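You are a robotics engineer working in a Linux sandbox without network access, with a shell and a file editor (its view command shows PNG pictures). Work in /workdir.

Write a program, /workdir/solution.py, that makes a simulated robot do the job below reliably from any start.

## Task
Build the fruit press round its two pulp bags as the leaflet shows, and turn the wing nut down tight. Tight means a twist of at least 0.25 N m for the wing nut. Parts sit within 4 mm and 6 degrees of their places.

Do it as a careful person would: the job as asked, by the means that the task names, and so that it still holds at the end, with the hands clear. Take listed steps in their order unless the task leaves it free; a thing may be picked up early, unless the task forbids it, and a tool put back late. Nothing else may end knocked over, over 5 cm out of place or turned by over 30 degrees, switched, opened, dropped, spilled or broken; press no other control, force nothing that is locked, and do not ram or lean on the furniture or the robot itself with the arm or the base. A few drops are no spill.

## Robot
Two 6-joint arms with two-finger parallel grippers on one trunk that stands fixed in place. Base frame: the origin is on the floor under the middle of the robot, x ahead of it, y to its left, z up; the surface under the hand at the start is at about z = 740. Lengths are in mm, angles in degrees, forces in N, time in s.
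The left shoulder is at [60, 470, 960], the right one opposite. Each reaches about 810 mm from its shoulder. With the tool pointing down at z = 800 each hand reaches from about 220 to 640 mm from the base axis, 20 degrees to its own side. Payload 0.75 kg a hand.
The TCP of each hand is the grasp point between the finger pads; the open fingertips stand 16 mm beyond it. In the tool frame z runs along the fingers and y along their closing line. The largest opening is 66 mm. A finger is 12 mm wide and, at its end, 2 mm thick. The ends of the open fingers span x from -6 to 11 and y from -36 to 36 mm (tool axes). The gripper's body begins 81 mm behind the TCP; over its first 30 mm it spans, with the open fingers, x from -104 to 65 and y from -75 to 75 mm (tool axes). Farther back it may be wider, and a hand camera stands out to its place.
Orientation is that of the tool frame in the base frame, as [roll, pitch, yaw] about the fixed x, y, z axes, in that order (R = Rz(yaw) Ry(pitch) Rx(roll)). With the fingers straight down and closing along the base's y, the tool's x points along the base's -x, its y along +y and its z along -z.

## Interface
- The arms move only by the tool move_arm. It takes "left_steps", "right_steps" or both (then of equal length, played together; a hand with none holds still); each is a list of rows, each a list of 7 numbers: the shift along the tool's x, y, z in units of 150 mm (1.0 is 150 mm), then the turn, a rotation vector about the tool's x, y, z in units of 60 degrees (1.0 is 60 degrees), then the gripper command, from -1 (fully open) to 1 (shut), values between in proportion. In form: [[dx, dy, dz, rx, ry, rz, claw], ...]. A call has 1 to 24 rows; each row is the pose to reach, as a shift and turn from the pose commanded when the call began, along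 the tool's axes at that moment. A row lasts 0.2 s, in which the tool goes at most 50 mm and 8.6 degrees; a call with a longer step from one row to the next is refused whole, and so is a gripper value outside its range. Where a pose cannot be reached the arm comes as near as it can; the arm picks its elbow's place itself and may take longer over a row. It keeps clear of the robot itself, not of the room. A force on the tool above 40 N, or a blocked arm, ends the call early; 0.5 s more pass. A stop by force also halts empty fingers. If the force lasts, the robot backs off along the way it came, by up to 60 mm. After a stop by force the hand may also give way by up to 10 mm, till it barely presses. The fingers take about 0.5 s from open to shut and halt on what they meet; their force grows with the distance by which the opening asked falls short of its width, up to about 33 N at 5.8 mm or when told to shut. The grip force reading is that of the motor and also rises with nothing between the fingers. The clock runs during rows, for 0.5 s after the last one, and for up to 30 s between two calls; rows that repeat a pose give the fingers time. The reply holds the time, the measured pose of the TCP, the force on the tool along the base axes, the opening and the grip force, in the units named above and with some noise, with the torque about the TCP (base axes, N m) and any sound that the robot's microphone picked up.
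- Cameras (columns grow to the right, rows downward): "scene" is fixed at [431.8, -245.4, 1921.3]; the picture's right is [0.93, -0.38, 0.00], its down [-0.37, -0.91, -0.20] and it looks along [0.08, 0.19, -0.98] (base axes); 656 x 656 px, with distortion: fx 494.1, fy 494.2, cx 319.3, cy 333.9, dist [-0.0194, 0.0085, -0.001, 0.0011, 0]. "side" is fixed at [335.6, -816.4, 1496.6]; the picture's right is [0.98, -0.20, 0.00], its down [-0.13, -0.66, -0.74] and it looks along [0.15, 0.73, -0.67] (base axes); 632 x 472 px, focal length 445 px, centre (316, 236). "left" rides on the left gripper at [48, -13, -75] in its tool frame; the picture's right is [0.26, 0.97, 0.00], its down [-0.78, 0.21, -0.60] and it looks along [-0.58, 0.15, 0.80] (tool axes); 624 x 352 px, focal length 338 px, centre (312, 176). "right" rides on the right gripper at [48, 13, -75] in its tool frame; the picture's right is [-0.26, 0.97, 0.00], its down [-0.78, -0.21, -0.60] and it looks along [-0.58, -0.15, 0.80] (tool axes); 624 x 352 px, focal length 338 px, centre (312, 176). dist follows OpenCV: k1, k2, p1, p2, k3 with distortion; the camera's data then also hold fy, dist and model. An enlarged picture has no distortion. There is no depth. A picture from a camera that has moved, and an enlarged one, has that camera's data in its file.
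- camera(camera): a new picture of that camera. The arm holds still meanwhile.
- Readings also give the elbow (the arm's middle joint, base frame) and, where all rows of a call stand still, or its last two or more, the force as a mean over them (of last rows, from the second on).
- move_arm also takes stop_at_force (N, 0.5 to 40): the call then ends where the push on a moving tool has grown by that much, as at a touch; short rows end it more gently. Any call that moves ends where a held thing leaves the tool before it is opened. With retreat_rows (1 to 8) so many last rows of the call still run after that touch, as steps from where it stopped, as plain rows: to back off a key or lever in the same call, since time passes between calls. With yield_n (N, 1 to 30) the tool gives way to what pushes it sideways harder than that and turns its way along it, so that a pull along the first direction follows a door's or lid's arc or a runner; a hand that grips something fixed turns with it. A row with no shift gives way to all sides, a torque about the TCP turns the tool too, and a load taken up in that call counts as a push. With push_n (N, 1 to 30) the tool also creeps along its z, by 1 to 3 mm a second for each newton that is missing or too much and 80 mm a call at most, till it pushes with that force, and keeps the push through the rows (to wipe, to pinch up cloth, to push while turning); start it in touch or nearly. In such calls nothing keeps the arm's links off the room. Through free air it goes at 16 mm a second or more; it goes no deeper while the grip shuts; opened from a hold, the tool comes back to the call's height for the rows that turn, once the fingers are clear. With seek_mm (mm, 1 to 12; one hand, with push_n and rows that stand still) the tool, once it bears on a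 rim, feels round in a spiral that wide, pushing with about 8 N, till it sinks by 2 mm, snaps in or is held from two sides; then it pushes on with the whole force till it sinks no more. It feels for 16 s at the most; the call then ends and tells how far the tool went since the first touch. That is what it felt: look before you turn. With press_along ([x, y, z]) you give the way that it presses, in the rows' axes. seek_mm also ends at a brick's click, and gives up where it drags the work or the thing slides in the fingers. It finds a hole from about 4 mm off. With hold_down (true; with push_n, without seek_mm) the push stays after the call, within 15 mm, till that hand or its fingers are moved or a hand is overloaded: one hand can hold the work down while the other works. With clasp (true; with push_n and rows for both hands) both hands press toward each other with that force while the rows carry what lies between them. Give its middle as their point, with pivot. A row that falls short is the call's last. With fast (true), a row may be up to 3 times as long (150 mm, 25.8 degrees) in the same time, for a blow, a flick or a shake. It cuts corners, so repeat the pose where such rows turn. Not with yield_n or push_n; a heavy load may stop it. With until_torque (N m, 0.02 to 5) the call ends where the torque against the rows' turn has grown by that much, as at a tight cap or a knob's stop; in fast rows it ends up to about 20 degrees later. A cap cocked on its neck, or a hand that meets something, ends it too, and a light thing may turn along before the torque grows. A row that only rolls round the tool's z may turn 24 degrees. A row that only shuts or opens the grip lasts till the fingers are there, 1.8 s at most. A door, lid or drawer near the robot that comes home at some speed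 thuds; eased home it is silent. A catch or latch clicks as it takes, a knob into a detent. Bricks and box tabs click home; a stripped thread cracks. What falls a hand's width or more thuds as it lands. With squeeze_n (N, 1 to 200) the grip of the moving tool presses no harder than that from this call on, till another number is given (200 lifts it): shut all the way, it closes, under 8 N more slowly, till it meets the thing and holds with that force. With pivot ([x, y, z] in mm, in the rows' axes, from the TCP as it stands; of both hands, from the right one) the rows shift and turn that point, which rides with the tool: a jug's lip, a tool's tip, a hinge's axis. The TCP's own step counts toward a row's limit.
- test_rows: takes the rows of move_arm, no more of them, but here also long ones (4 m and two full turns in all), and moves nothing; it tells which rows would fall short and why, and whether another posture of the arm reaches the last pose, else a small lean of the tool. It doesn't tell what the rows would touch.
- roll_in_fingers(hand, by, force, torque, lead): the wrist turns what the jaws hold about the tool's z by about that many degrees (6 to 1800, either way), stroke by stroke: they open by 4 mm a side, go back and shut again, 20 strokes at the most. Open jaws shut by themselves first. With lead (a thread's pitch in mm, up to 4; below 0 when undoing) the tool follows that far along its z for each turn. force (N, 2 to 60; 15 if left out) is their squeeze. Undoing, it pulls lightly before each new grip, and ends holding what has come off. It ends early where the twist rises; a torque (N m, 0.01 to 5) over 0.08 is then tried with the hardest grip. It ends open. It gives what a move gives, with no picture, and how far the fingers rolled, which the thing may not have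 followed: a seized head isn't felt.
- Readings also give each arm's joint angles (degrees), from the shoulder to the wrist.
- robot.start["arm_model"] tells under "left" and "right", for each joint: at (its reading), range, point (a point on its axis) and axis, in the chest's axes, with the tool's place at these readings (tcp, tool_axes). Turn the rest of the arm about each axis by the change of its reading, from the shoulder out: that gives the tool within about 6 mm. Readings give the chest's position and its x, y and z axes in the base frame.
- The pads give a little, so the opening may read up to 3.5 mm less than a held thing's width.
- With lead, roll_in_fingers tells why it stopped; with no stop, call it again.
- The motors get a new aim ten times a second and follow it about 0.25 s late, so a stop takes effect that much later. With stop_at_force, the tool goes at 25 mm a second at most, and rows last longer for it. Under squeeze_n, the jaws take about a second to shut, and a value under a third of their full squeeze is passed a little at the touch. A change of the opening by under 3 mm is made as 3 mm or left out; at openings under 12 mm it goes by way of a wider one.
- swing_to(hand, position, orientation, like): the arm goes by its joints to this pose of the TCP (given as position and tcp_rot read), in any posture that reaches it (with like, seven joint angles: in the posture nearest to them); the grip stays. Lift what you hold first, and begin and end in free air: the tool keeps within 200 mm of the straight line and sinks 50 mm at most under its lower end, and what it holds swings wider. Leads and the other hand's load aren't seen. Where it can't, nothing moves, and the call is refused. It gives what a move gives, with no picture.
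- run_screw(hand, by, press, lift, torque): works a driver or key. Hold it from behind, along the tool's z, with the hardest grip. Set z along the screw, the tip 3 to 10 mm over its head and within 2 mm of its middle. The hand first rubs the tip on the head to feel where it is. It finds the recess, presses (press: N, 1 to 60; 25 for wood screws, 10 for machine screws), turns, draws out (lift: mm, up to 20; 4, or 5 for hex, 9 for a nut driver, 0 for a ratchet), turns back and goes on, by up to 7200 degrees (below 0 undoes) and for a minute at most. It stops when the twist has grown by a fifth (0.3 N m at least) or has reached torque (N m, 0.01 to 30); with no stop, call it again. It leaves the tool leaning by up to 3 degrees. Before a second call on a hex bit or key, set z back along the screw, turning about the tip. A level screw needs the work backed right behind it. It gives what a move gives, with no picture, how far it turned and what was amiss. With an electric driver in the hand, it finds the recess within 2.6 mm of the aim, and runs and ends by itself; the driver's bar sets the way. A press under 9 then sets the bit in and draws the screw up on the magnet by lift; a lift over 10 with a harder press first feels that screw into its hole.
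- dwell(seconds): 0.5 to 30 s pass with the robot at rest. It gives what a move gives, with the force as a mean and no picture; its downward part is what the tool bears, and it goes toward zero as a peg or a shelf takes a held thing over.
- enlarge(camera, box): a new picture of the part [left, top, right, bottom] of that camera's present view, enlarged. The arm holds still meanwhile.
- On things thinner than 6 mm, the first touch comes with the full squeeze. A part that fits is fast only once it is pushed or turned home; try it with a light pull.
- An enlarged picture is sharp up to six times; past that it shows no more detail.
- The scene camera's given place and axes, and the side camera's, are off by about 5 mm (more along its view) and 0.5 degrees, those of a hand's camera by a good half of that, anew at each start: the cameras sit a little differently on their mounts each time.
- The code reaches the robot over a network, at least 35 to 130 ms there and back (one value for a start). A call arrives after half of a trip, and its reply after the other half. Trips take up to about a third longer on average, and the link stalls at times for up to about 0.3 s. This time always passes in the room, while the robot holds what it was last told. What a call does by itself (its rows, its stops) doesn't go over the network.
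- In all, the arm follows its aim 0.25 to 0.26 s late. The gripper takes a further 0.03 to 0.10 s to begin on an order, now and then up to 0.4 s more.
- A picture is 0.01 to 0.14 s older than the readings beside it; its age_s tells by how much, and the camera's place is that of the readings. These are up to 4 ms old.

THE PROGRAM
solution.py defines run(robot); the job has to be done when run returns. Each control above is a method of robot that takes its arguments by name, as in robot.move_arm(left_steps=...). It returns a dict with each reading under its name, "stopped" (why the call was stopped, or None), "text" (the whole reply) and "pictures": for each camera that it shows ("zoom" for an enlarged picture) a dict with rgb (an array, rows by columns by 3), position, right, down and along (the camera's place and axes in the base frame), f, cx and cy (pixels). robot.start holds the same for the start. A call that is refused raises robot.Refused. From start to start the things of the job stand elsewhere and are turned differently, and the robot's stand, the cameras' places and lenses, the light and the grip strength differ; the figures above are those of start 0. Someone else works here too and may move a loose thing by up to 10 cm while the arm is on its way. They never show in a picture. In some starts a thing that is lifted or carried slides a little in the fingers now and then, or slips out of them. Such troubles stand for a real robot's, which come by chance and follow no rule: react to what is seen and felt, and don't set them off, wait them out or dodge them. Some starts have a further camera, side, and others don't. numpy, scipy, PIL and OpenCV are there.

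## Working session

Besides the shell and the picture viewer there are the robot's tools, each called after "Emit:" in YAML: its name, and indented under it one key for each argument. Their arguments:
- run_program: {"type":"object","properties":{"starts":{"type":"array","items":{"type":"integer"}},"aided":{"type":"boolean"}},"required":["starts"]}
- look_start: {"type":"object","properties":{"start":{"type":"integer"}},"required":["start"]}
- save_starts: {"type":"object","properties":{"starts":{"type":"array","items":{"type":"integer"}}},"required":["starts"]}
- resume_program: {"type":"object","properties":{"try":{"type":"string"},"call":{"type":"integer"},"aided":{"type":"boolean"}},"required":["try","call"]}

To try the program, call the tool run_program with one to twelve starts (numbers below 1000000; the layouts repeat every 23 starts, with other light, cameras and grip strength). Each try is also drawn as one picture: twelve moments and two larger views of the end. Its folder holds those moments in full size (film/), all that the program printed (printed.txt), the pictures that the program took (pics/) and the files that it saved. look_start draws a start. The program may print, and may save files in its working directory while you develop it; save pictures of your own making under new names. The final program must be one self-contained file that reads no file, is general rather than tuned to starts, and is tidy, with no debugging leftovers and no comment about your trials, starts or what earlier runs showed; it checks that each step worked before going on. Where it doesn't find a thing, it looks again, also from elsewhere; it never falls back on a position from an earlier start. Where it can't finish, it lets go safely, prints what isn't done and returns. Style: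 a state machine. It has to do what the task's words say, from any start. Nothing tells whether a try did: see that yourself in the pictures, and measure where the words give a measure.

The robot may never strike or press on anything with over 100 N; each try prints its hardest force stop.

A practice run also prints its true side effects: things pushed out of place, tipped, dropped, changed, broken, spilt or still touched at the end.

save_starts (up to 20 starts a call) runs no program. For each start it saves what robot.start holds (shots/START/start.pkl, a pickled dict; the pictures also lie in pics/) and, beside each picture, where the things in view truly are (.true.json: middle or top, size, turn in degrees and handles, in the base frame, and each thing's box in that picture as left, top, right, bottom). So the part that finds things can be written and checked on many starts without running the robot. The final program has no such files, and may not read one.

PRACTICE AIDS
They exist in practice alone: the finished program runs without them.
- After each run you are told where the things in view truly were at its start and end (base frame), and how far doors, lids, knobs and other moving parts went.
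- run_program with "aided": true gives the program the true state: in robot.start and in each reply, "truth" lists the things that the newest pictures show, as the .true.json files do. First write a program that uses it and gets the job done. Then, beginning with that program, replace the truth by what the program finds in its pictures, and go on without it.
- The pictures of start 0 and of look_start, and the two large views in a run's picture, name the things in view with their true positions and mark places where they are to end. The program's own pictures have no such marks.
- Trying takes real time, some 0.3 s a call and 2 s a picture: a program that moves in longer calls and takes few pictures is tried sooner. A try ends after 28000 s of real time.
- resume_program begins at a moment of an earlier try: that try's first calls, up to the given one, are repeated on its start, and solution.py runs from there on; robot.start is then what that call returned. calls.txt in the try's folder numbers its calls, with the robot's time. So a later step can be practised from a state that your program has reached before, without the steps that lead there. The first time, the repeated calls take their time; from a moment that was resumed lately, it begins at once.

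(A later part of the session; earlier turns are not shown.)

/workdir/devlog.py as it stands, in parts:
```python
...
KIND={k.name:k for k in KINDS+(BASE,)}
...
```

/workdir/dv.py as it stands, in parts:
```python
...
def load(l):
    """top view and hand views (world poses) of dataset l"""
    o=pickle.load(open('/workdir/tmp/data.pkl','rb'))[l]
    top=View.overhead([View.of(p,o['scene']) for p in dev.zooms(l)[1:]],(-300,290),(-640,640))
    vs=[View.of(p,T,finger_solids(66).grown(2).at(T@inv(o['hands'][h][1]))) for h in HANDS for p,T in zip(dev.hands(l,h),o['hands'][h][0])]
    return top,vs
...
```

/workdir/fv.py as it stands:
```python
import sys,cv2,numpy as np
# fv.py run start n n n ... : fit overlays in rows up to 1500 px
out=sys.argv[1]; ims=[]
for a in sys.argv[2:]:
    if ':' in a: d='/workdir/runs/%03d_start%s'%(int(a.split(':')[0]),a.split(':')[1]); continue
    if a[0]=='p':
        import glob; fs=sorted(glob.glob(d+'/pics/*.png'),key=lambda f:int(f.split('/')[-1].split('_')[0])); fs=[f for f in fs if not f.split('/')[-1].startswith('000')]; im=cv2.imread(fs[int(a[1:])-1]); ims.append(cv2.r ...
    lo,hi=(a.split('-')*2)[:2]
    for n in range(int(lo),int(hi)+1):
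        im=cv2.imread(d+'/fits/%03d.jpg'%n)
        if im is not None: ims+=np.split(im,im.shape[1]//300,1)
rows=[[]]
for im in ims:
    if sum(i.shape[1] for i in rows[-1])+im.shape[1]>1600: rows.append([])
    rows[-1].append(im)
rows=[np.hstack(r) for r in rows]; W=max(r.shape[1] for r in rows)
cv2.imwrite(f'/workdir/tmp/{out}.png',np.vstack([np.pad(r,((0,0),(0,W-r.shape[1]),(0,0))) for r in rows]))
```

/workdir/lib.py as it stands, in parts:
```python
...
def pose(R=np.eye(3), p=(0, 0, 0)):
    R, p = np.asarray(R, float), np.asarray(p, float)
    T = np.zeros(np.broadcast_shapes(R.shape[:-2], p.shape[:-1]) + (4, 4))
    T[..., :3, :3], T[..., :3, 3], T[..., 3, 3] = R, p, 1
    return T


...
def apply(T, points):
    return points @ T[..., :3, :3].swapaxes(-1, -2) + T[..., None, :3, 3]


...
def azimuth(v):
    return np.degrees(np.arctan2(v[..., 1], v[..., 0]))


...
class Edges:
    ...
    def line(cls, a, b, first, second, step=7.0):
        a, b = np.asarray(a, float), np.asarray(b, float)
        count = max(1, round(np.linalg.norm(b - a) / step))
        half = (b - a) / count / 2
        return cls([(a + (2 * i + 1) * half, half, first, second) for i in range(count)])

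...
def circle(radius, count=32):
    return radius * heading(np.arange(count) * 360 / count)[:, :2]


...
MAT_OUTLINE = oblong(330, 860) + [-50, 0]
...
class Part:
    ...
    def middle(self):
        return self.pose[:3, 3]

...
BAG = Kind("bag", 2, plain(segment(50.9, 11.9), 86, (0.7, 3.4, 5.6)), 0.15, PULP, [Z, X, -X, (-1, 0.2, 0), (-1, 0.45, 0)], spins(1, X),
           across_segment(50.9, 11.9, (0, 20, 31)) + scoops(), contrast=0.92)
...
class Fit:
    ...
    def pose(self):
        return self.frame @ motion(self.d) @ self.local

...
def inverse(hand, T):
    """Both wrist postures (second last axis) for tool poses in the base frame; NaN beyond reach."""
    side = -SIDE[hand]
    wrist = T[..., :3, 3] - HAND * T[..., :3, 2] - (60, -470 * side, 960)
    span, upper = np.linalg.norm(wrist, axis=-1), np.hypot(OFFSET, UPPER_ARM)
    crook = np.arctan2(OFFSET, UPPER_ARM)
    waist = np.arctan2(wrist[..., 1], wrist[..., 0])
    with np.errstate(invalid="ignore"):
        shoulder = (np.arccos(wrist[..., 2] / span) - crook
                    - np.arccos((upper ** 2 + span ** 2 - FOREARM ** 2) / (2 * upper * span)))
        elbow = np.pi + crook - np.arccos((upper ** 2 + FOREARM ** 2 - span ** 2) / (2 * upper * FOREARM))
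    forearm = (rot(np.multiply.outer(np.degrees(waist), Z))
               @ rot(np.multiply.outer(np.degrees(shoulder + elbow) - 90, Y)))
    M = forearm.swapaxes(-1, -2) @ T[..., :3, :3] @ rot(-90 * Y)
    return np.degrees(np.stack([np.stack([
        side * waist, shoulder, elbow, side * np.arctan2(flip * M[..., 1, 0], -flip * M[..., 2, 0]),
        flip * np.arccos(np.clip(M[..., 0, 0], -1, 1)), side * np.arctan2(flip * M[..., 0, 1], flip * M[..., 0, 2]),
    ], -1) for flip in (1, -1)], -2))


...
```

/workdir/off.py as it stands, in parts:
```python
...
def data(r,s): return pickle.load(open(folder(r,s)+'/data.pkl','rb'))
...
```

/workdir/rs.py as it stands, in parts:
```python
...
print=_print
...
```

```bash
cd /workdir && for r in "18 10" "18 16" "18 19" "18 1" "19 39" "19 50"; do echo == $r; W=175 ./st $r | grep -v "SURVEY\|REFUSED\|STOPPED" | grep -A1 -E "bag|LAY_DOWN" | grep -v "^--" | head -16; done; python fv.py a 19:30 8-11 19:39 10-14
```

```text
== 18 10
68s c58 PICK bag[32 -494 759] right w20 pad[-11 38 -25] dir[0.89,-0.06,-0.45] q[-12 37 135 -10 -56 88] score 2.9 skew 0
84s c60 PRINT PICK: the right arm did not get where it was sent
147s c115 PICK bag[31 -493 761] right w20 pad[-11 38 0] dir[0.89,-0.08,-0.46] q[-6 37 135 -2 -55 86] score 2.7 skew 0
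165s c122 PRINT PICK: the right arm stopped: stopped in row 4 (right hand): the force on the tool passed its limit at 40 N (the readings are from after the stop); the commande
236s c180 PICK bag[31 -494 759] right w20 pad[-12 41 -26] dir[0.85,0.27,-0.45] q[-25 38 128 130 54 -73] score 1.4 skew 0
256s c187 PRINT PICK: the right arm stopped: stopped in row 5 (right hand): the force on the tool passed its limit at 40 N (the readings are from after the stop); the commande
323s c244 PICK bag[33 -495 758] right w22 pad[-13 38 1] dir[0.72,-0.44,-0.53] q[9 35 129 -132 46 -123] score -0.5 skew 0
342s c247 PRINT PICK: the right arm did not get where it was sent
416s c304 PICK bag[63 -261 797] right w39 pad[0 0 31] dir[0.06,0.5,-0.86] q[10 43 73 34 59 -91] score 8.1 skew 0
438s c314 HAND_OVER bag[-135 8 920] left w37 pad[-1 -18 -31] dir[0.19,-0.98,-0.06] q[43 36 116 139 64 48] score 3.3 skew 0
461s c331 PUT [31 0 861] drop 28 q[29 50 47 72 62 -84] score 4.6
495s c359 PICK bag[32 -495 758] right w20 pad[-12 41 -1] dir[0.85,0.28,-0.45] q[-19 38 131 138 55 103] score 0.1 skew 0
514s c372 HAND_OVER bag[-135 78 920] left w37 pad[-1 -18 20] dir[0.25,-0.96,-0.1] q[36 24 128 -45 -63 -72] score 3.5 skew 0
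518s c373 PRINT HAND_OVER: the right arm stopped: stopped in row 15 (right hand): the held thing left the tool
518s c373 PRINT RECOVER: the bag is not in the right hand
595s c430 PRINT CHOOSE: no bag is in view
== 18 16
72s c58 PICK bag[87 -213 795] right w37 pad[-1 -18 31] dir[0.92,0.2,-0.34] q[27 39 109 29 -38 -15] score -16.0 skew 0
96s c69 PUT [31 0 861] drop 28 q[23 46 57 82 65 -98] score 4.8
126s c97 PICK bag[166 -271 758] right w29 pad[-10 32 25] dir[0.69,-0.4,-0.6] q[30 65 53 121 -50 21] score -3.1 skew 0
138s c104 PRINT PICK: a pose is out of the right arm's reach
221s c162 PICK bag[167 -271 759] right w29 pad[-10 32 24] dir[0.76,-0.34,-0.56] q[30 64 56 -66 49 24] score -6.7 skew 0
246s c172 HAND_OVER bag[-189 25 1000] left w37 pad[-1 -18 31] dir[-0.47,-0.8,0.36] q[35 48 91 111 102 66] score 3.3 skew 0
269s c184 PRINT HAND_OVER: the left arm stopped: stopped in row 5 (left hand): the arm was blocked
272s c186 HAND_OVER bag[-189 25 1000] left w37 pad[-1 -18 31] dir[-0.56,-0.8,0.23] q[33 43 89 101 100 109] score 3.3 skew 0
276s c188 PRINT HAND_OVER: the bag is not in the right hand
353s c244 PICK bag[-161 30 782] left w44 pad[-5 -20 32] dir[-0.41,-0.7,-0.58] q[34 52 77 65 65 133] score -1.1 skew 0
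382s c257 HAND_OVER bag[-139 95 1000] right w37 pad[-1 18 31] dir[0.94,0.34,-0.08] q[77 40 82 -100 64 -16] score 3.2 skew 0
403s c270 PRINT HAND_OVER: the bag is not in the right hand
405s c271 PRINT FINISH: the right arm stopped: stopped in row 4 (right hand): the force on the tool passed its limit at 40 N (the readings are from after the stop); the comman
== 18 19
67s c57 PICK bag[169 -341 768] right w43 pad[5 -0 33] dir[0.52,0.59,-0.61] q[-7 52 78 83 42 -10] score -0.9 skew 0
96s c69 HAND_OVER bag[-191 89 920] left w37 pad[-1 -18 0] dir[-0.45,-0.82,-0.37] q[30 28 101 77 74 84] score 3.3 skew 0
113s c78 PRINT HAND_OVER: the bag is not where it was
116s c80 HAND_OVER bag[-191 89 920] left w37 pad[-1 -18 0] dir[-0.45,-0.82,-0.37] q[30 28 101 77 74 84] score 3.3 skew 0
123s c88 PRINT HAND_OVER: the bag is not where it was
126s c90 HAND_OVER bag[-191 89 920] left w37 pad[-1 -18 0] dir[-0.45,-0.82,-0.37] q[30 28 101 77 74 84] score 3.3 skew 0
133s c98 PRINT HAND_OVER: the bag is not where it was
136s c100 LAY_DOWN bag 
148s c105 PICK bag[55 -376 795] right w39 pad[0 -0 0] dir[-0.16,-0.09,-0.98] q[7 54 54 3 83 -20] score 8.8 skew 0
153s c111 PRINT PICK: the bag is not where it was
163s c113 PRINT not done: bag,bag,board,board,block,block,plate,nut
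== 18 1
69s c57 PICK bag[-30 -476 760] right w20 pad[-13 41 -26] dir[0.5,0.81,-0.3] q[-27 53 97 83 74 -57] score -0.2 skew 0
88s c64 PRINT PICK: the right arm stopped: stopped in row 5 (right hand): the force on the tool passed its limit at 40 N (the readings are from after the stop)
154s c118 PICK bag[-30 -476 759] right w20 pad[-13 41 -26] dir[0.51,0.8,-0.3] q[-27 53 98 84 74 -58] score -4.6 skew 0
175s c126 PRINT PICK: the right arm stopped: stopped in row 4 (right hand): the force on the tool passed its limit at 43 N (the readings are from after the stop); the commande
248s c183 PICK bag[-31 -476 759] right w20 pad[-13 41 -26] dir[0.51,0.81,-0.3] q[-27 53 98 83 74 -56] score -10.1 skew 0
268s c190 PRINT PICK: the right arm stopped: stopped in row 7 (right hand): the force on the tool passed its limit at 40 N (the readings are from after the stop); the commande
336s c246 PICK bag[-31 -476 760] right w20 pad[-12 40 -27] dir[0.19,0.94,-0.27] q[-27 61 79 66 89 137] score -6.2 skew 0
359s c254 PRINT PICK: the right arm stopped: stopped in row 8 (right hand): the force on the tool passed its limit at 46 N (the readings are from after the stop); the commande
435s c311 PICK bag[107 -206 796] right w43 pad[5 -0 33] dir[0.48,0.37,-0.8] q[22 53 55 14 38 56] score -1.4 skew 0
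457s c321 PRINT PICK: the bag is not in the right hand
459s c322 PRINT FINISH: the right arm stopped: stopped in row 3 (right hand): the held thing left the tool
== 19 39
68s c56 PICK bag[86 -213 795] right w37 pad[-1 -19 20] dir[0.85,0.19,-0.49] q[27 38 107 -146 31 -19] then None score 13.9 skew 0
106s c70 PUT [31 0 861] drop 28 q[24 46 53 -113 -62 -87] score 4.7
132s c97 NUDGE bag[166 -272 759] right tip[144 -320 762] dir[0.48,0.34,-0.81] bearing[5 5 0] stroke[12 27 0] to[178 -244 759] score -11.2
186s c133 NUDGE bag[180 -245 760] right tip[165 -299 764] dir[0.69,0.53,-0.5] bearing[5 5 0] stroke[20 23 0] to[192 -221 760] score -14.2
245s c169 PICK bag[191 -219 760] right w45 pad[-6 20 -30] dir[0.44,0.58,-0.68] q[9 58 66 -115 -33 -3] then right score -6.7 skew 0
266s c182 PRINT PICK: the right arm stopped: stopped in row 5 (right hand): the held thing left the tool
332s c239 PICK bag[215 -206 759] right w41 pad[-6 14 -35] dir[0.61,0.5,-0.61] q[9 63 58 71 27 -2] then right score -10.1 skew 0
348s c245 PRINT PICK: the bag is not where it was
== 19 50
855s c686 PICK bag[103 -194 797] right w39 pad[0 0 31] dir[0.19,0.08,-0.98] q[23 53 49 8 64 -87] then left score 4.5 skew 12
879s c699 HAND_OVER bag[-154 -50 920] left w37 pad[-1 -19 -31] dir[-0.05,-1.0,-0.08] q[46 40 101 118 61 71] then None score 0.8 skew 0
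912s c720 PUT [31 0 861] drop 36 q[31 52 41 61 63 -82] score 2.2
954s c741 PRINT CHECK: the bag is not in its place
1029s c798 PICK bag[113 176 783] left w39 pad[0 0 31] dir[0.7,0.13,-0.71] q[41 51 69 121 -42 -12] then right score 7.9 skew 0
1062s c810 PRINT PICK: the left hand did not get hold of the bag
1137s c870 PICK bag[113 176 784] left w39 pad[0 0 31] dir[0.46,-0.77,-0.45] q[21 49 85 -80 -36 -3] then right score 7.9 skew 0
1156s c883 HAND_OVER bag[-203 21 920] right w37 pad[-1 -19 31] dir[0.11,0.65,-0.75] q[53 13 100 40 30 -44] then None score 0.8 skew 0
1177s c900 PUT [31 0 861] drop 36 q[23 42 62 83 59 -93] score 2.9
1236s c941 PRINT CHECK: the bag does not sit right
```

View /workdir/tmp/a.png

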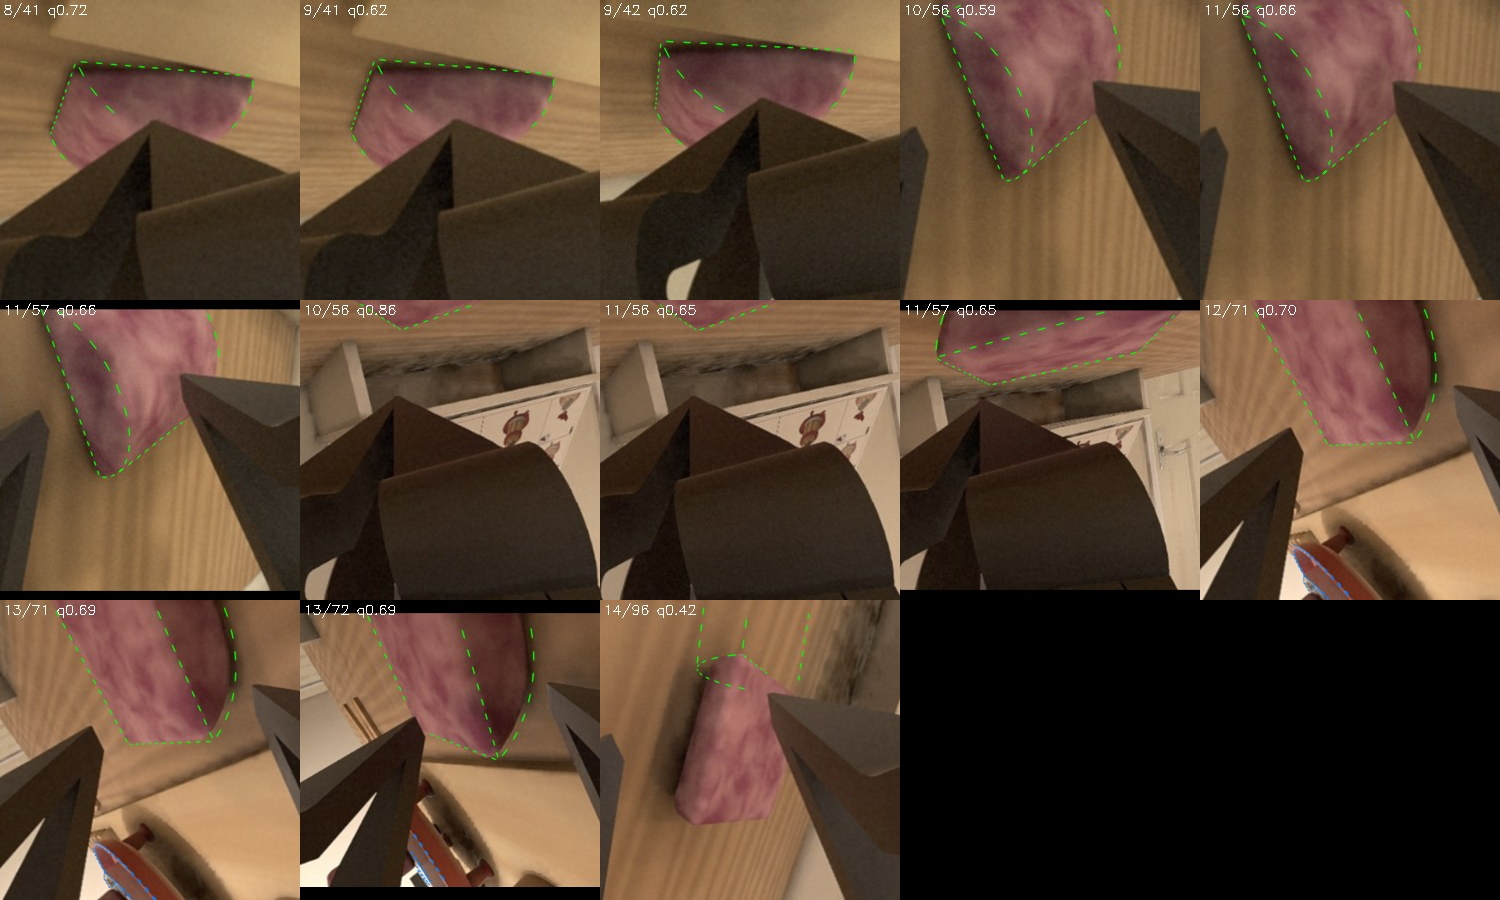

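```bash
cd /workdir && cat tmp/fs.sh; ls tmp/*.pkl | head -30; cat tmp/p5.py | head -30; sed -n 140,291p src/10_geometry.py | grep -n "def \|^class "
```

```text
./py tmp/t18.py "$@" | sed -E 's/ (ho|ba|nu|pl|bo|bl|sl)( (ho|ba|nu|pl|bo|bl|sl|st))/\2/g; s/ (ho|ba|nu|pl|bo|bl|sl)( (ho|ba|nu|pl|bo|bl|sl|st))/\2/g; s/ (ho|ba|nu|pl|bo|bl|sl)( (ho|ba|nu|pl|bo|bl|sl|st))/\2/g' | tr '\n' ';'
tmp/G.pkl
tmp/V.pkl
tmp/V2.pkl
tmp/V3.pkl
tmp/cal.pkl
tmp/cal2.pkl
tmp/cal3.pkl
tmp/data.pkl
tmp/fails0.pkl
tmp/fails1.pkl
tmp/fails10.pkl
tmp/fails11.pkl
tmp/fails12.pkl
tmp/fails13.pkl
tmp/fails14.pkl
tmp/fails15.pkl
tmp/fails16.pkl
tmp/fails17.pkl
tmp/fails18.pkl
tmp/fails19.pkl
tmp/fails2.pkl
tmp/fails20.pkl
tmp/fails21.pkl
tmp/fails22.pkl
tmp/fails3.pkl
tmp/fails4.pkl
tmp/fails5.pkl
tmp/fails6.pkl
tmp/fails7.pkl
tmp/fails8.pkl
import sys; sys.path.insert(0,'/workdir/tmp')
from p4 import *
def go(l):
    out=''
    for f in pickle.load(open(f'/workdir/tmp/fails{l}.pkl','rb')):
        arms,loose,p,job,sur=case(l,f); V={a:job.values(a,sur(None)) for a in arms}; out+=f'{l} {p.kind.name}{p.middle.round()}'; t=time.process_time()
        for i in range(3):
            tk=plan_picking(arms,[p],job,V,sur,[],SQUARE) or plan_picking(arms,[p],job,V,sur,[],ASKEW)
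            if tk: out+=f' -> take {tk.score:.0f}'; break
            n=plan_nudging(arms,[p],job,V,sur,[])
            if not n: out+=' NONE'; break
            out+=f' | {n.arm.hand[0]} tip{apply(n.tool,FINGERTIP[None])[0].round()} dir{n.tool[:3,2].round(1)} stroke{n.stroke[:2].round()} turn {twist(n.outcome@inv(p.pose))[5]:.0f}'; p.pose=n.outcome
        out+=f' {time.process_time()-t:.0f}s\n'
    return out.replace('  ',' ').replace('. ',' ').replace('.]',']')
if __name__=='__main__':
    from multiprocessing import Pool
    for o in Pool(2).imap(go,list(map(int,sys.argv[1:])) or range(23)): print(o,end='')
2:    def box(cls, xs, ys, zs):
6:    def union(cls, many):
10:    def __add__(self, other):
13:    def at(self, T):
16:    def grown(self, margin):
19:    def distance(self, points, reach=60.0):
23:    def gap(self, points, radii, most):
35:    def hide(self, points, eye):
55:class Edges:
58:    def __init__(self, table):
64:    def line(cls, a, b, first, second, step=7.0):
71:    def hull(cls, points, step=7.0):
79:    def wall(cls, outline, low, high, rims="top foot sides", step=7.0):
95:    def union(cls, many):
98:    def __add__(self, other):
101:    def __getitem__(self, which):
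104:    def __len__(self):
107:    def at(self, T):
112:    def facing(self, eye):
119:def circle(radius, count=32):
123:def oblong(x, y):
127:def prism(outline, low, high):
131:def ring(inner, outer, low, high, count):
137:def skin(pieces, count):
149:def segment(radius, cut, count=14):
```

```bash
cd /workdir && cat src/35_finder.py; cat mock.py | head -90
```

```text
# ---------------------------------------------------------------- finding the parts

def on_bench(points):
    return (points[..., 0] > -262) & (points[..., 0] < 300) & (np.abs(points[..., 1]) < 560)


def fit_part(kind, T, views, cover, sigmas=(3, 3, 3, 5, 5, 4), coarse=(4, 3, 2), count=200):
    views = [view for view in views if view.inside(view.project(T[:3, 3]), -60)]
    fit = Fit(kind.edges, T, views, shift(T[:3, 3]), spread(sigmas), cover, kind.core)
    return fit.solve(coarse, count=count, keep=2)


def tinted(part, views, cover):
    """The share of a part's faces that show its colour."""
    points, normals = apply(part.pose, part.kind.points), part.kind.normals @ part.pose[:3, :3].T
    cover, matches = cover + part.solids.grown(-1), [[False]]
    for view in views:
        good = ((unit(view.eye - points) * normals).sum(1) > 0.3) & view.inside(view.project(points))
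        good[good] = ~(view.cover + cover).hide(points[good], view.eye)
        matches.append(part.kind.matches(view, points[good]))
    return np.concatenate(matches).mean()


class Finder:
    """Explains the edges in an overhead view and some close views by parts, one after the other."""
    SURE, LIKELY = 0.58, 0.46

    def __init__(self, top, views, built):
        self.top, self.views, self.parts = top, [top, *views], []
        self.solids, self.doubtful = Solids(), []
        self.claimed = [np.zeros(view.size[::-1], np.uint8) for view in self.views]
        self.claim(BENCH_EDGES + OTHER_EDGES, bodies(built))
        for part in built:
            self.accept(part)

    def claim(self, edges, cover):
        for view, mask in zip(self.views, self.claimed):
            shown = edges[view.shown(edges, (RACK_SOLID + cover).grown(-1))]
            ends = view.project(shown.points[:, None] + shown.halves[:, None] * [[1], [-1]])
            cv2.polylines(mask, ends.round().astype(np.int32), False, 1, 3)

    def accept(self, part):
        self.parts.append(part)
        self.solids += part.solids
        self.claim(part.edges, self.solids)

    def lacking(self, kind):
        return kind.count - sum(part.kind is kind for part in self.parts)

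    def oddness(self, kind, poses):
        """By how many mm a part would sink into the ground, float, or lean out over what it rests on."""
        points = apply(poses, kind.outline)
        gaps = (BENCH + self.solids).distance(points, 30)
        lowest = np.maximum(gaps.min(-1, keepdims=True), 0)
        reach = np.where((gaps < lowest + 6)[..., None], (points - poses[..., None, :3, 3]) @ AROUND[::2].T, -60).max(-2)
        return (np.maximum(-GROUND.distance(points, 0).min(-1) - 1, 0) + 0.5 * np.maximum(lowest[..., 0] - 1, 0)
                + 0.7 * np.maximum(-reach.min(-1) - 4, 0))

    def guesses(self, kind, most):
        """Likely poses of a kind of part among the edges that nothing explains yet, the best first."""
        views = [view.without(mask) for view, mask in zip(self.views, self.claimed)]
        top, random = views[0], np.random.default_rng(most)
        edges = kind.edges[random.permutation(len(kind.edges))[:70]]
        results = []
        for order, rest in enumerate(kind.rests):
            alike = (angle_between(kind.twins[:, :3, :3] @ rest[2, :3], rest[2, :3]) < 1).sum()
            poses = turn(Z, np.arange(0, 360 / alike, 7.5)) @ rest
            if rest[2, 3] > MAT + 55:
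                found = top.scan(kind.edges, poses, 300, level=1, tile=64)
                scatter, heights, tries = [2, 2, 0, 1.5, 1.5, 9], [0, -12], 4 * most
            else:
                found = top.scan(kind.edges, poses, 300)
                scatter, heights, tries = [1.5, 1.5, 0, 7, 7, 3], [0, -12, 0, -5, 10, -12, -3, 24, 5, 16], most
            plausible = (T for T in found[on_bench(found[:, :3, 3])]
                         if kind.matches(top, apply(T, kind.points[::6])).mean() > 0.3
                         and self.solids.hide(apply(T, kind.points[::6]), top.eye).mean() < 0.7)
            for T in itertools.islice(plausible, tries):
                ray = (top.eye - T[:3, 3]) / (top.eye - T[:3, 3])[2]
                change = random.normal(size=(120, 6)) * scatter * (random.random((120, 6)) < 0.45)
                change[:10] = 0
                change[:, :3] += np.outer(np.resize(heights, 120), ray)
                trials = shift(T[:3, 3]) @ motion(change) @ pose(T[:3, :3])
                support, count = np.sum([view.rate(edges, trials, 3, True) for view in views
                                         if view is top or view.sees(T[:3, 3], self.parts[0].solids)], axis=0)
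                score = support / (count + 15) - 0.012 * self.oddness(kind, trials) - 0.01 * order
                results.append((score.max(), trials[score.argmax()]))
        return [T for _, T in sorted(results, key=lambda result: -result[0])]

    def judge(self, part):
        """How well a part explains edges that nothing else does; zero if it cannot be there."""
        cover = RACK_SOLID + self.solids
        if ((GROUND + self.solids).distance(part.points, 0).clip(-6, -2).mean() < -2.25
                or (RACK_SOLID.distance(part.points, 0) < -3).mean() > 0.3 or tinted(part, self.views, cover) < 0.55):
            return 0.0
        edges, support, count = part.edges, 0.0, 5.0 + len(self.views) / 1.5
        for view, mask in zip(self.views, self.claimed):
            shown = edges[view.shown(edges, cover + part.core)]
            if len(shown):
                u, v = view.project(shown.points).round().astype(int).T
                weight = 1 - 0.9 * mask[v, u]
                support, count = support + weight @ view.probe(shown, 0.7)[2], count + weight.sum()
        return support / count / part.kind.contrast - 0.01 * self.oddness(part.kind, part.pose)

    def consider(self, kind, T, *scope):
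        """Fits a part from a rough pose, and accepts it or keeps it in mind."""
        part = Part(kind, fit_part(kind, T, self.views, RACK_SOLID + self.solids, *scope).pose)
        part.quality = self.judge(part)
        (self.accept if part.quality > self.SURE else self.doubtful.append)(part)
        return part.quality > self.SURE

    def seek(self, kind, most, patience):
        for T in self.guesses(kind, most):
            if not self.lacking(kind) or patience <= 0:
                break
            if self.solids.grown(3).hide(apply(T, kind.points[::4]), self.top.eye).mean() < 0.75:
                patience -= not self.consider(kind, T)

    def find(self, hints):
        """All the loose parts that show. Hints are parts as they lay before; those that the close views
        do not show are taken to lie there still."""
        first = len(self.parts)
        for part in sorted(hints, key=lambda part: -part.quality):
            if self.lacking(part.kind):
                if part.quality and sum(view.sees(part.middle, bodies(self.parts[:first])) for view in self.views[1:]) < 2:
                    self.accept(part)
                else:
                    self.consider(part.kind, part.pose, (1.5, 1.5, 1, 1.5, 1.5, 2))
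        for most, kind in itertools.product((6, 12, 24), KINDS):
            if self.lacking(kind):
                self.seek(kind, most + 2 * self.lacking(kind), most // 2 + self.lacking(kind))
                for part in sorted(self.doubtful, key=lambda part: (part.kind is not kind, -part.quality))[:3]:
                    if part.kind is kind and self.lacking(kind) and most > 6:
                        self.doubtful.remove(part)
                        self.consider(kind, part.pose, (7, 7, 7, 11, 11, 9), (7, 5, 3, 2), 720)
        while self.doubtful:
            for part in self.doubtful:
                part.quality = self.judge(part) if self.lacking(part.kind) else 0
            self.doubtful = sorted((part for part in self.doubtful if part.quality > self.LIKELY),
                                   key=lambda part: part.quality)
            if self.doubtful:
                self.accept(self.doubtful.pop())
        return self.parts[first:]
"""Kinematic mock: perfect arms, no pictures. usage: ./py mock.py layouts..."""
import sys, os, pickle, time, traceback, numpy as np, dev
import warnings; warnings.simplefilter('ignore')
def one(l):
    os.makedirs(f'/workdir/tmp/mock{l}',exist_ok=True); os.chdir(f'/workdir/tmp/mock{l}')
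    G={'__name__':'sol'}; exec(compile(open('/workdir/lib.py').read()+open('/workdir/devlog.py').read(),'sol.py','exec'),G)
    class S: pass
    s=S(); s.__dict__=G; K={k.name:k for k in s.KINDS}
    o=pickle.load(open('/workdir/tmp/data.pkl','rb'))[l]
    class Robot:
        class Refused(Exception): pass
        def __init__(r):
            r.start=dev.start(l); r.t=0; r.q={h:np.delete(r.start[h+'_joint angles'],2).astype(float) for h in s.HANDS}; r.open={h:66. for h in s.HANDS}; r.b=None; r.gripped={}
        def reply(r):
            d=dict(time=r.t,stopped=None,text='')
            for h in s.HANDS:
                T=s.forward(h,r.q[h]); d.update({h+'_position':T[:3,3],h+'_tcp_rot':s.Rotation.from_matrix(T[:3,:3]).as_euler('xyz',degrees=True),h+'_joint angles':np.insert(r.q[h],2,0),h+'_opening':r.open[h],h+'_contact_force':[0,0,0],h+'_moment':[0,0,0],h+'_finger_force':0})
            return d
        def swing_to(r,hand,position,orientation,like): r.q[hand]=np.delete(like,2); r.t+=2.5; return r.reply()
        def dwell(r,seconds): r.t+=seconds; return r.reply()
        def move_arm(r,**k):
            for h in s.HANDS:
                if h+'_steps' in k:
                    rows=np.array(k[h+'_steps']); T=s.forward(h,r.q[h]); prev=T; assert len(rows)<=24
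                    for row in rows:
                        N=T@s.motion(row[:6]*[150,150,150,60,60,60]); d=s.twist(s.inv(prev)@N); prev=N
                        if np.linalg.norm(d[:3])>50 or np.linalg.norm(d[3:])>8.6: raise r.Refused(f'step {d}')
                        r.q[h]=s.joints_near(h,r.q[h],N)
                    r.open[h]=max(33*(1-rows[-1,6]),r.gripped.get(h,0)); r.t+=.5+.2*len(rows)
            return r.reply()
        def camera(r,camera):
            a=[a for a in r.b.cell.arms if a.hand==camera][0]; T=s.forward(camera,r.q[camera])@a.calibration.given_mount
            return dict(pictures={camera:dict(rgb=np.zeros((352,624,3),np.uint8),position=T[:3,3],right=T[:3,0],down=T[:3,1],along=T[:3,2],f=338,cx=312,cy=176)})
        def enlarge(r,camera,box): return dict(pictures=dict(zoom=dict(rgb=np.zeros((64,64,3),np.uint8),f=338,cx=32,cy=32)))
    r=Robot(); b=r.b=s.Builder(s.Spy(r)); c=b.cell
    def find_press():
        for a in c.arms: a.swing(s.PARKED); a.calibration.base=o['hands'][a.hand][2].base
        c.scene=o['scene']; c.stands=s.RACK_SOLID+s.FURNITURE+s.TRUNK.at(a.calibration.base)
    def survey(*a):
        for a in c.arms: c.park(a)
        if not c.loose and len(c.built)==1:
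            c.loose=[s.Part(K[n],T,q) for n,T,q in pickle.load(open(f'/workdir/tmp/parts{l}.pkl','rb')) if q>.5]
            for p in c.loose: p.pose=s.shift(max(0,-s.GROUND.distance(p.points,5).min()-1)*s.Z)@p.pose
    c.press_zoom=lambda *a:c.zoom(890*s.Z,140); c.find_press,c.survey=find_press,survey; c.measure=lambda part,*a,**k:s.Part(part.kind,part.pose,.8); G['locate_camera']=lambda *a:None
    s.Slack.lag=lambda self,q,ch:0*q; s.Slack.learn=lambda *a:None
    take=G['take']
    def take2(cell,taking,*a):
        r.gripped[taking.arm.hand]=taking.width; return take(cell,taking,*a)
    G['take']=take2
    rec=b.recover; skipped=[]
    look=G['look_at_nut']
    def look2(cell,t):
        n=cell.built[-1]; t=min(t,(n.middle[2]-s.SEAT)*200); n.pose=s.shift(-t/200*s.Z)@n.pose; return look(cell,t)
    G['look_at_nut']=look2
    tw=G['twist_nut']
    def tw2(cell,*a):
        r.gripped.update(left=0,right=0); sj=s.Arm.set_jaws
        def jaws(a,o): r.gripped[a.hand]=34*(o==0); sj(a,o)
        s.Arm.set_jaws=jaws
        try: return tw(cell,*a)
        finally: s.Arm.set_jaws=sj
    G['twist_nut']=tw2
    def recover():
        if not b.jobs: return s.State.FINISH
        skipped.append(b.job.kind.name); b.setbacks=0
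        for a in c.arms: a.hold(None); r.q[a.hand]=s.PARKED.copy(); a.read(r.reply()); a.aim=s.forward(a.hand,a.q)
        c.built.append(s.Part(b.job.kind,b.job.goals[0])); b.jobs.pop(0); return s.State.CHOOSE if b.jobs else s.State.FINISH
    b.recover=recover
    hold=s.Arm.hold
    def hold2(a,load):
        if not load: r.gripped.pop(a.hand,None)
        hold(a,load)
    s.Arm.hold=hold2; out=[]; G['_print']=lambda *a,**k:print(*a,**k) if 'file' in k else out.append(' '.join(map(str,a)))
    t=time.process_time()
    try: b.run()
    except Exception: out.append(traceback.format_exc()[-900:])
    return f'{l}: sim {r.t:.0f}s pics {s.D.pics} calls {s.D.calls} cpu {time.process_time()-t:.0f} | '+' | '.join(out)
if __name__=='__main__':
    from multiprocessing import Pool
    for o in Pool(2).imap(one,list(map(int,sys.argv[1:])) or range(23)): print(o,flush=True)
```

```bash
cd /workdir && cat > tmp/b2.py <<'E'
from rs import *
O=pickle.load(open('/workdir/tmp/data.pkl','rb')); tiles=[]
for l in range(23):
    P=[Part(KIND[n],T,q) for n,T,q in pickle.load(open(f'/workdir/tmp/parts{l}.pkl','rb')) if q>.5]
    base=O[l]['hands']['right'][2].base; sh=apply(base,np.array([[60,-470,960.]]))[0]; shl=apply(base,np.array([[60,470,960.]]))[0]
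    for p in P:
        if p.kind is BAG and abs(p.pose[2,2])<.99:
            print(l,p.middle.round(),'x',p.pose[:3,0].round(2).tolist(),'axis az %.0f'%azimuth(p.pose[:3,2]),'slope %.0f'%np.degrees(np.arcsin(p.pose[2,2])),'shoulder',sh.round(),'dist %.0f az %.0f'%(np.hypot(*(p.middle-sh)[:2]),azimuth(p.middle-sh)))
            im=np.full((560,520,3),255,np.uint8); f=lambda v:np.round(np.c_[v[:,0]+240,-v[:,1]-50]).astype(np.int32)
            cv2.polylines(im,[f(MAT_OUTLINE)],True,(0,0,0),1); cv2.polylines(im,[f(circle(106))],True,(0,0,255),1); cv2.line(im,(0,540),(520,540),(128,128,128))
            for r in P:
                h=cv2.convexHull(f(apply(r.pose,r.kind.corners)[:,:2])); cv2.polylines(im,[h],True,(200,0,200) if r.kind is BAG else (0,120,0),2 if r is p else 1)
            a=f(np.array([p.middle+43*p.pose[:3,2],p.middle-43*p.pose[:3,2]])); cv2.line(im,tuple(a[0].tolist()),tuple(a[1].tolist()),(200,0,200))
            cv2.putText(im,f'{l} {"dome" if p.pose[2,0]>0 else "flat up"}',(300,30),0,.8,(0,0,0),2); tiles.append(cv2.resize(im,None,fx=.7,fy=.7,interpolation=cv2.INTER_AREA))
tiles+=[0*tiles[0]]*(8-len(tiles)); cv2.imwrite('/workdir/tmp/a.png',np.vstack([np.hstack(tiles[:4]),np.hstack(tiles[4:8])]))
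E
./py tmp/b2.py
```

```text
1 [ -30. -477.  759.] x [0.18, 0.05, -0.98] axis az -44 slope 6 shoulder [-507. -495.  960.] dist 478 az 2
2 [ 129. -255.  794.] x [-0.48, 0.87, 0.12] axis az 0 slope 76 shoulder [-447. -440.  960.] dist 605 az 18
3 [ 127. -198.  796.] x [-0.22, -0.97, 0.06] axis az -0 slope 75 shoulder [-484. -548.  960.] dist 704 az 30
4 [ 174. -315.  763.] x [-0.05, 0.0, 1.0] axis az -171 slope -3 shoulder [-434. -450.  960.] dist 623 az 13
5 [ 130. -373.  794.] x [-0.47, 0.88, 0.11] axis az 1 slope 76 shoulder [-500. -403.  960.] dist 631 az 3
7 [ 174. -351.  762.] x [-0.06, -0.04, 1.0] axis az -164 slope -4 shoulder [-455. -447.  960.] dist 636 az 9
8 [ 131. -315.  796.] x [-0.21, -0.98, 0.05] axis az 4 slope 79 shoulder [-462. -565.  960.] dist 644 az 23
9 [ 152. -135.  762.] x [-0.35, 0.2, -0.92] axis az 57 slope -1 shoulder [-481. -440.  960.] dist 703 az 26
10 [  31. -494.  760.] x [-0.05, -0.09, -0.99] axis az 86 slope -5 shoulder [-477. -438.  960.] dist 511 az -6
16 [ 165. -271.  760.] x [0.03, 0.09, -1.0] axis az 46 slope 5 shoulder [-465. -436.  960.] dist 652 az 15
17 [ 127. -173.  795.] x [-0.19, 0.98, 0.04] axis az 2 slope 75 shoulder [-467. -458.  960.] dist 659 az 26
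19 [ 168. -341.  769.] x [0.1, -0.03, 0.99] axis az -144 slope 3 shoulder [-463. -450.  960.] dist 640 az 10
```

View /workdir/tmp/a.png

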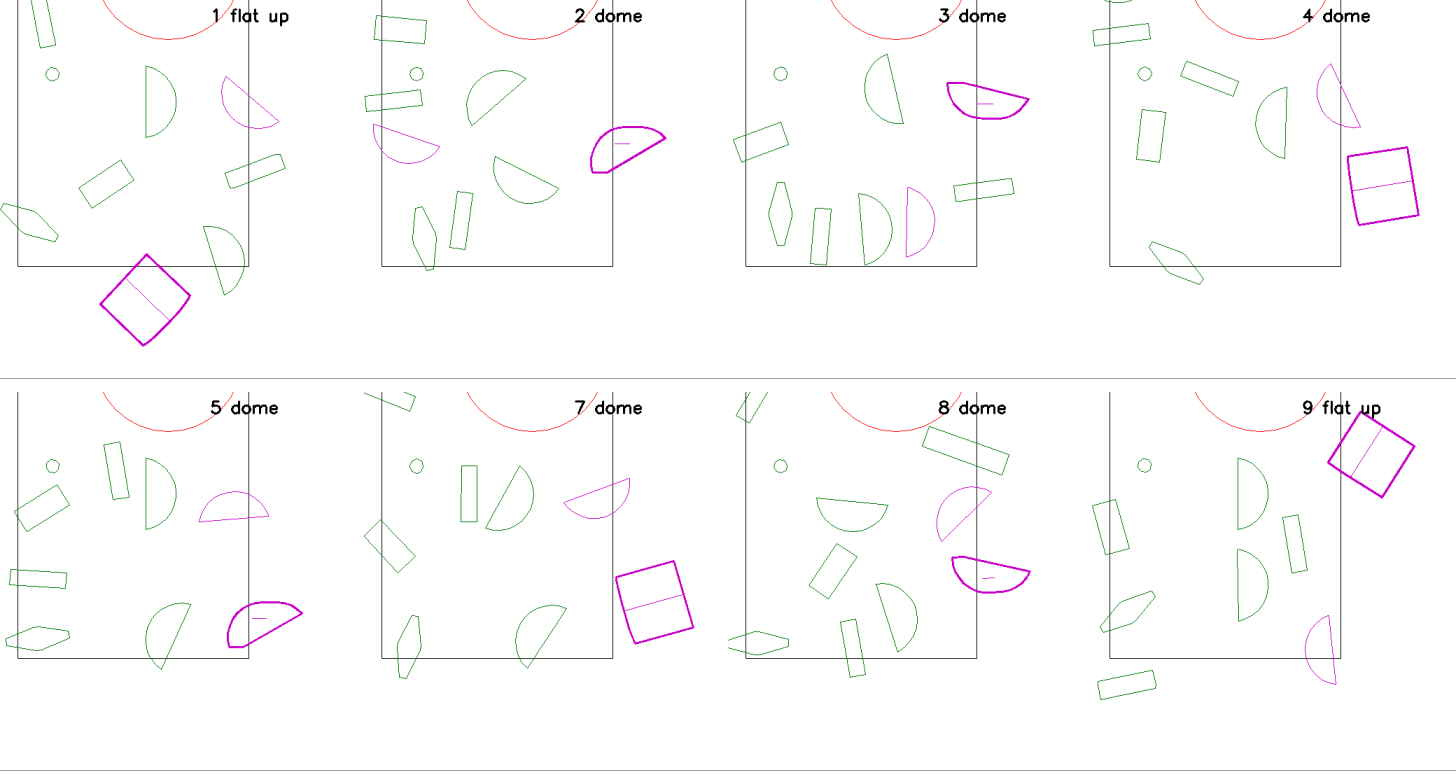

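```bash
cd /workdir && W=200 ./st 19 46 | grep -B3 -A3 "not where" | head -24; c=$(./lg 19 46 | grep -m1 "not where" | awk '{print substr($2,2)}'); ./lg 19 46 $((c-24)) $((c+3)) | grep -v -E "^\S+ \S+ +(cam|pan|cal) " | cut -c1-170
```

```text
674s c558 PUT [-55 18 852] drop 2 q[42 32 75 32 40 -48] score 4.8
706s c589 PICK stave[110 184 758] left w30 pad[3 -0 41] dir[0.26,-0.42,-0.87] q[27 63 47 20 45 -55] then right score 3.0 skew 26
721s c601 HAND_OVER stave[-155 23 1000] right w10 pad[-0 0 52] dir[-0.15,0.87,0.47] q[37 49 99 128 102 43] then None score 3.8 skew 0
739s c612 PRINT HAND_OVER: the stave is not where it was
742s c616 HAND_OVER stave[-155 23 1000] right w10 pad[0 0 52] dir[0.09,0.99,0.06] q[35 26 117 127 71 -7] then None score 3.8 skew 0
753s c625 PRINT HAND_OVER: the stave is not where it was
754s c628 HAND_OVER stave[-155 23 1000] right w10 pad[0 0 52] dir[0.33,0.9,0.28] q[46 33 123 158 85 -15] then None score 3.8 skew 0
771s c639 PRINT HAND_OVER: the stave is not where it was
772s c642 LAY_DOWN stave 
772s c642 PRINT LAY_DOWN: the stave cannot be laid down as it is held
774s c645 LAY_DOWN stave 
706s c589 fit98 inspect stave q0.71 views [220,221,222] d [-0.3 0.1 1.2 -1 -0.5 0.6] at [-55.8 18.2 853.2]
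706s c589 CHOOSE stave 
706s c589 PICK stave take stave[110 184 758] left w30 pad[3 -0 41] dir[0.26,-0.42,-0.87] q[27 63 47 20 45 -55] way[-18 30 61] then right score 3.0 skew 26
710s c590 jaws l 49 -> 49.0 force 0.0
712s c591 swing l [25 49 61 22 45 -58] 1 err [-0.4 0.5 -0.3 -0.4 -0.5 0.3]
713s c592 glide l 4mm miss [1.5 1.2 -2.9] F [12 -5 -2] open 49.0
713s c593 fit99 close_in stave q0.82 views [223] d [-0.6 -0.6 0.1 -0.2 0.5 0 ] at [109.1 183.5 757.6]
714s c594 glide l 34mm miss [1.1 -0.2 -0.7] F [-11 6 1] open 49.0
714s c595 fit100 close_in stave q0.81 views [223,224] d [-0.7 -0.8 -0.1 -0.1 0.4 0.1] at [108.9 183.3 757.5]
716s c596 glide l 34mm miss [0.7 1.4 0.6] F [-14 6 3] open 49.0
717s c597 glide l 2mm miss [0.6 -0.4 1 ] F [-4 3 3] open 49.0
718s c598 jaws l 0 -> 34.9 force 29.6
721s c599 glide l 70mm miss [9.1 11.2 -0.4] F [5 0 -7] open 30.1
721s c601 fit101 look_in_hand stave q0.70 views [225,226] d [-0.2 0.4 -2.9 -0.4 41.7 1.7] at [107.2 183.2 861.2]
721s c601 CARRY stave 
721s c601 HAND_OVER stave pass take stave[-155 23 1000] right w10 pad[-0 0 52] dir[-0.15,0.87,0.47] q[37 49 99 128 102 43] way[17 -67 -11] then None score 3.8 skew 0
726s c602 swing r [0 -60 122 0 112 0] 1 err [-1 -0.5 -0 -0.1 0.1 -0.6]
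729s c603 swing l [60 20 88 0 31 -99] 2 err [0.2 0 0.1 -0.2 -0.1 0.4]
730s c604 glide l 1mm miss [-0.2 -0.3 0.2] F [-0 2 -2] open 29.1
730s c606 fit102 look_in_hand stave q0.72 views [227,228] d [0.8 0.7 -3.9 -0.5 -0.4 -0 ] at [-156 26.2 1002.6]
732s c607 jaws r 20 -> 19.8 force 0.0
736s c608 swing r [28 49 104 120 108 42] 1 err [0.1 0.2 -0.4 -0.1 0.1 0.1]
738s c609 glide r 5mm miss [-0.6 0.4 0.9] F [6 3 -7] open 19.8
738s c610 fit103 close_in stave q0.49 views [229] d [-4.5 -2.5 0.6 -1.5 -5.4 4 ] at [-160.5 23.6 1003.2]
739s c611 glide r 36mm miss [-1.4 -0.6 0.9] F [-2 -1 -3] open 19.8
739s c612 fit104 close_in stave q0.44 views [229,230] d [-4.4 -2.2 1.3 -0.8 -5.5 3.8] at [-160.3 23.9 1003.9]
739s c612 PRINT HAND_OVER: the stave is not where it was
739s c612 RECOVER stave 
742s c614 glide r 70mm miss [0.8 0.1 -1.7] F [2 1 1] open 19.8
```

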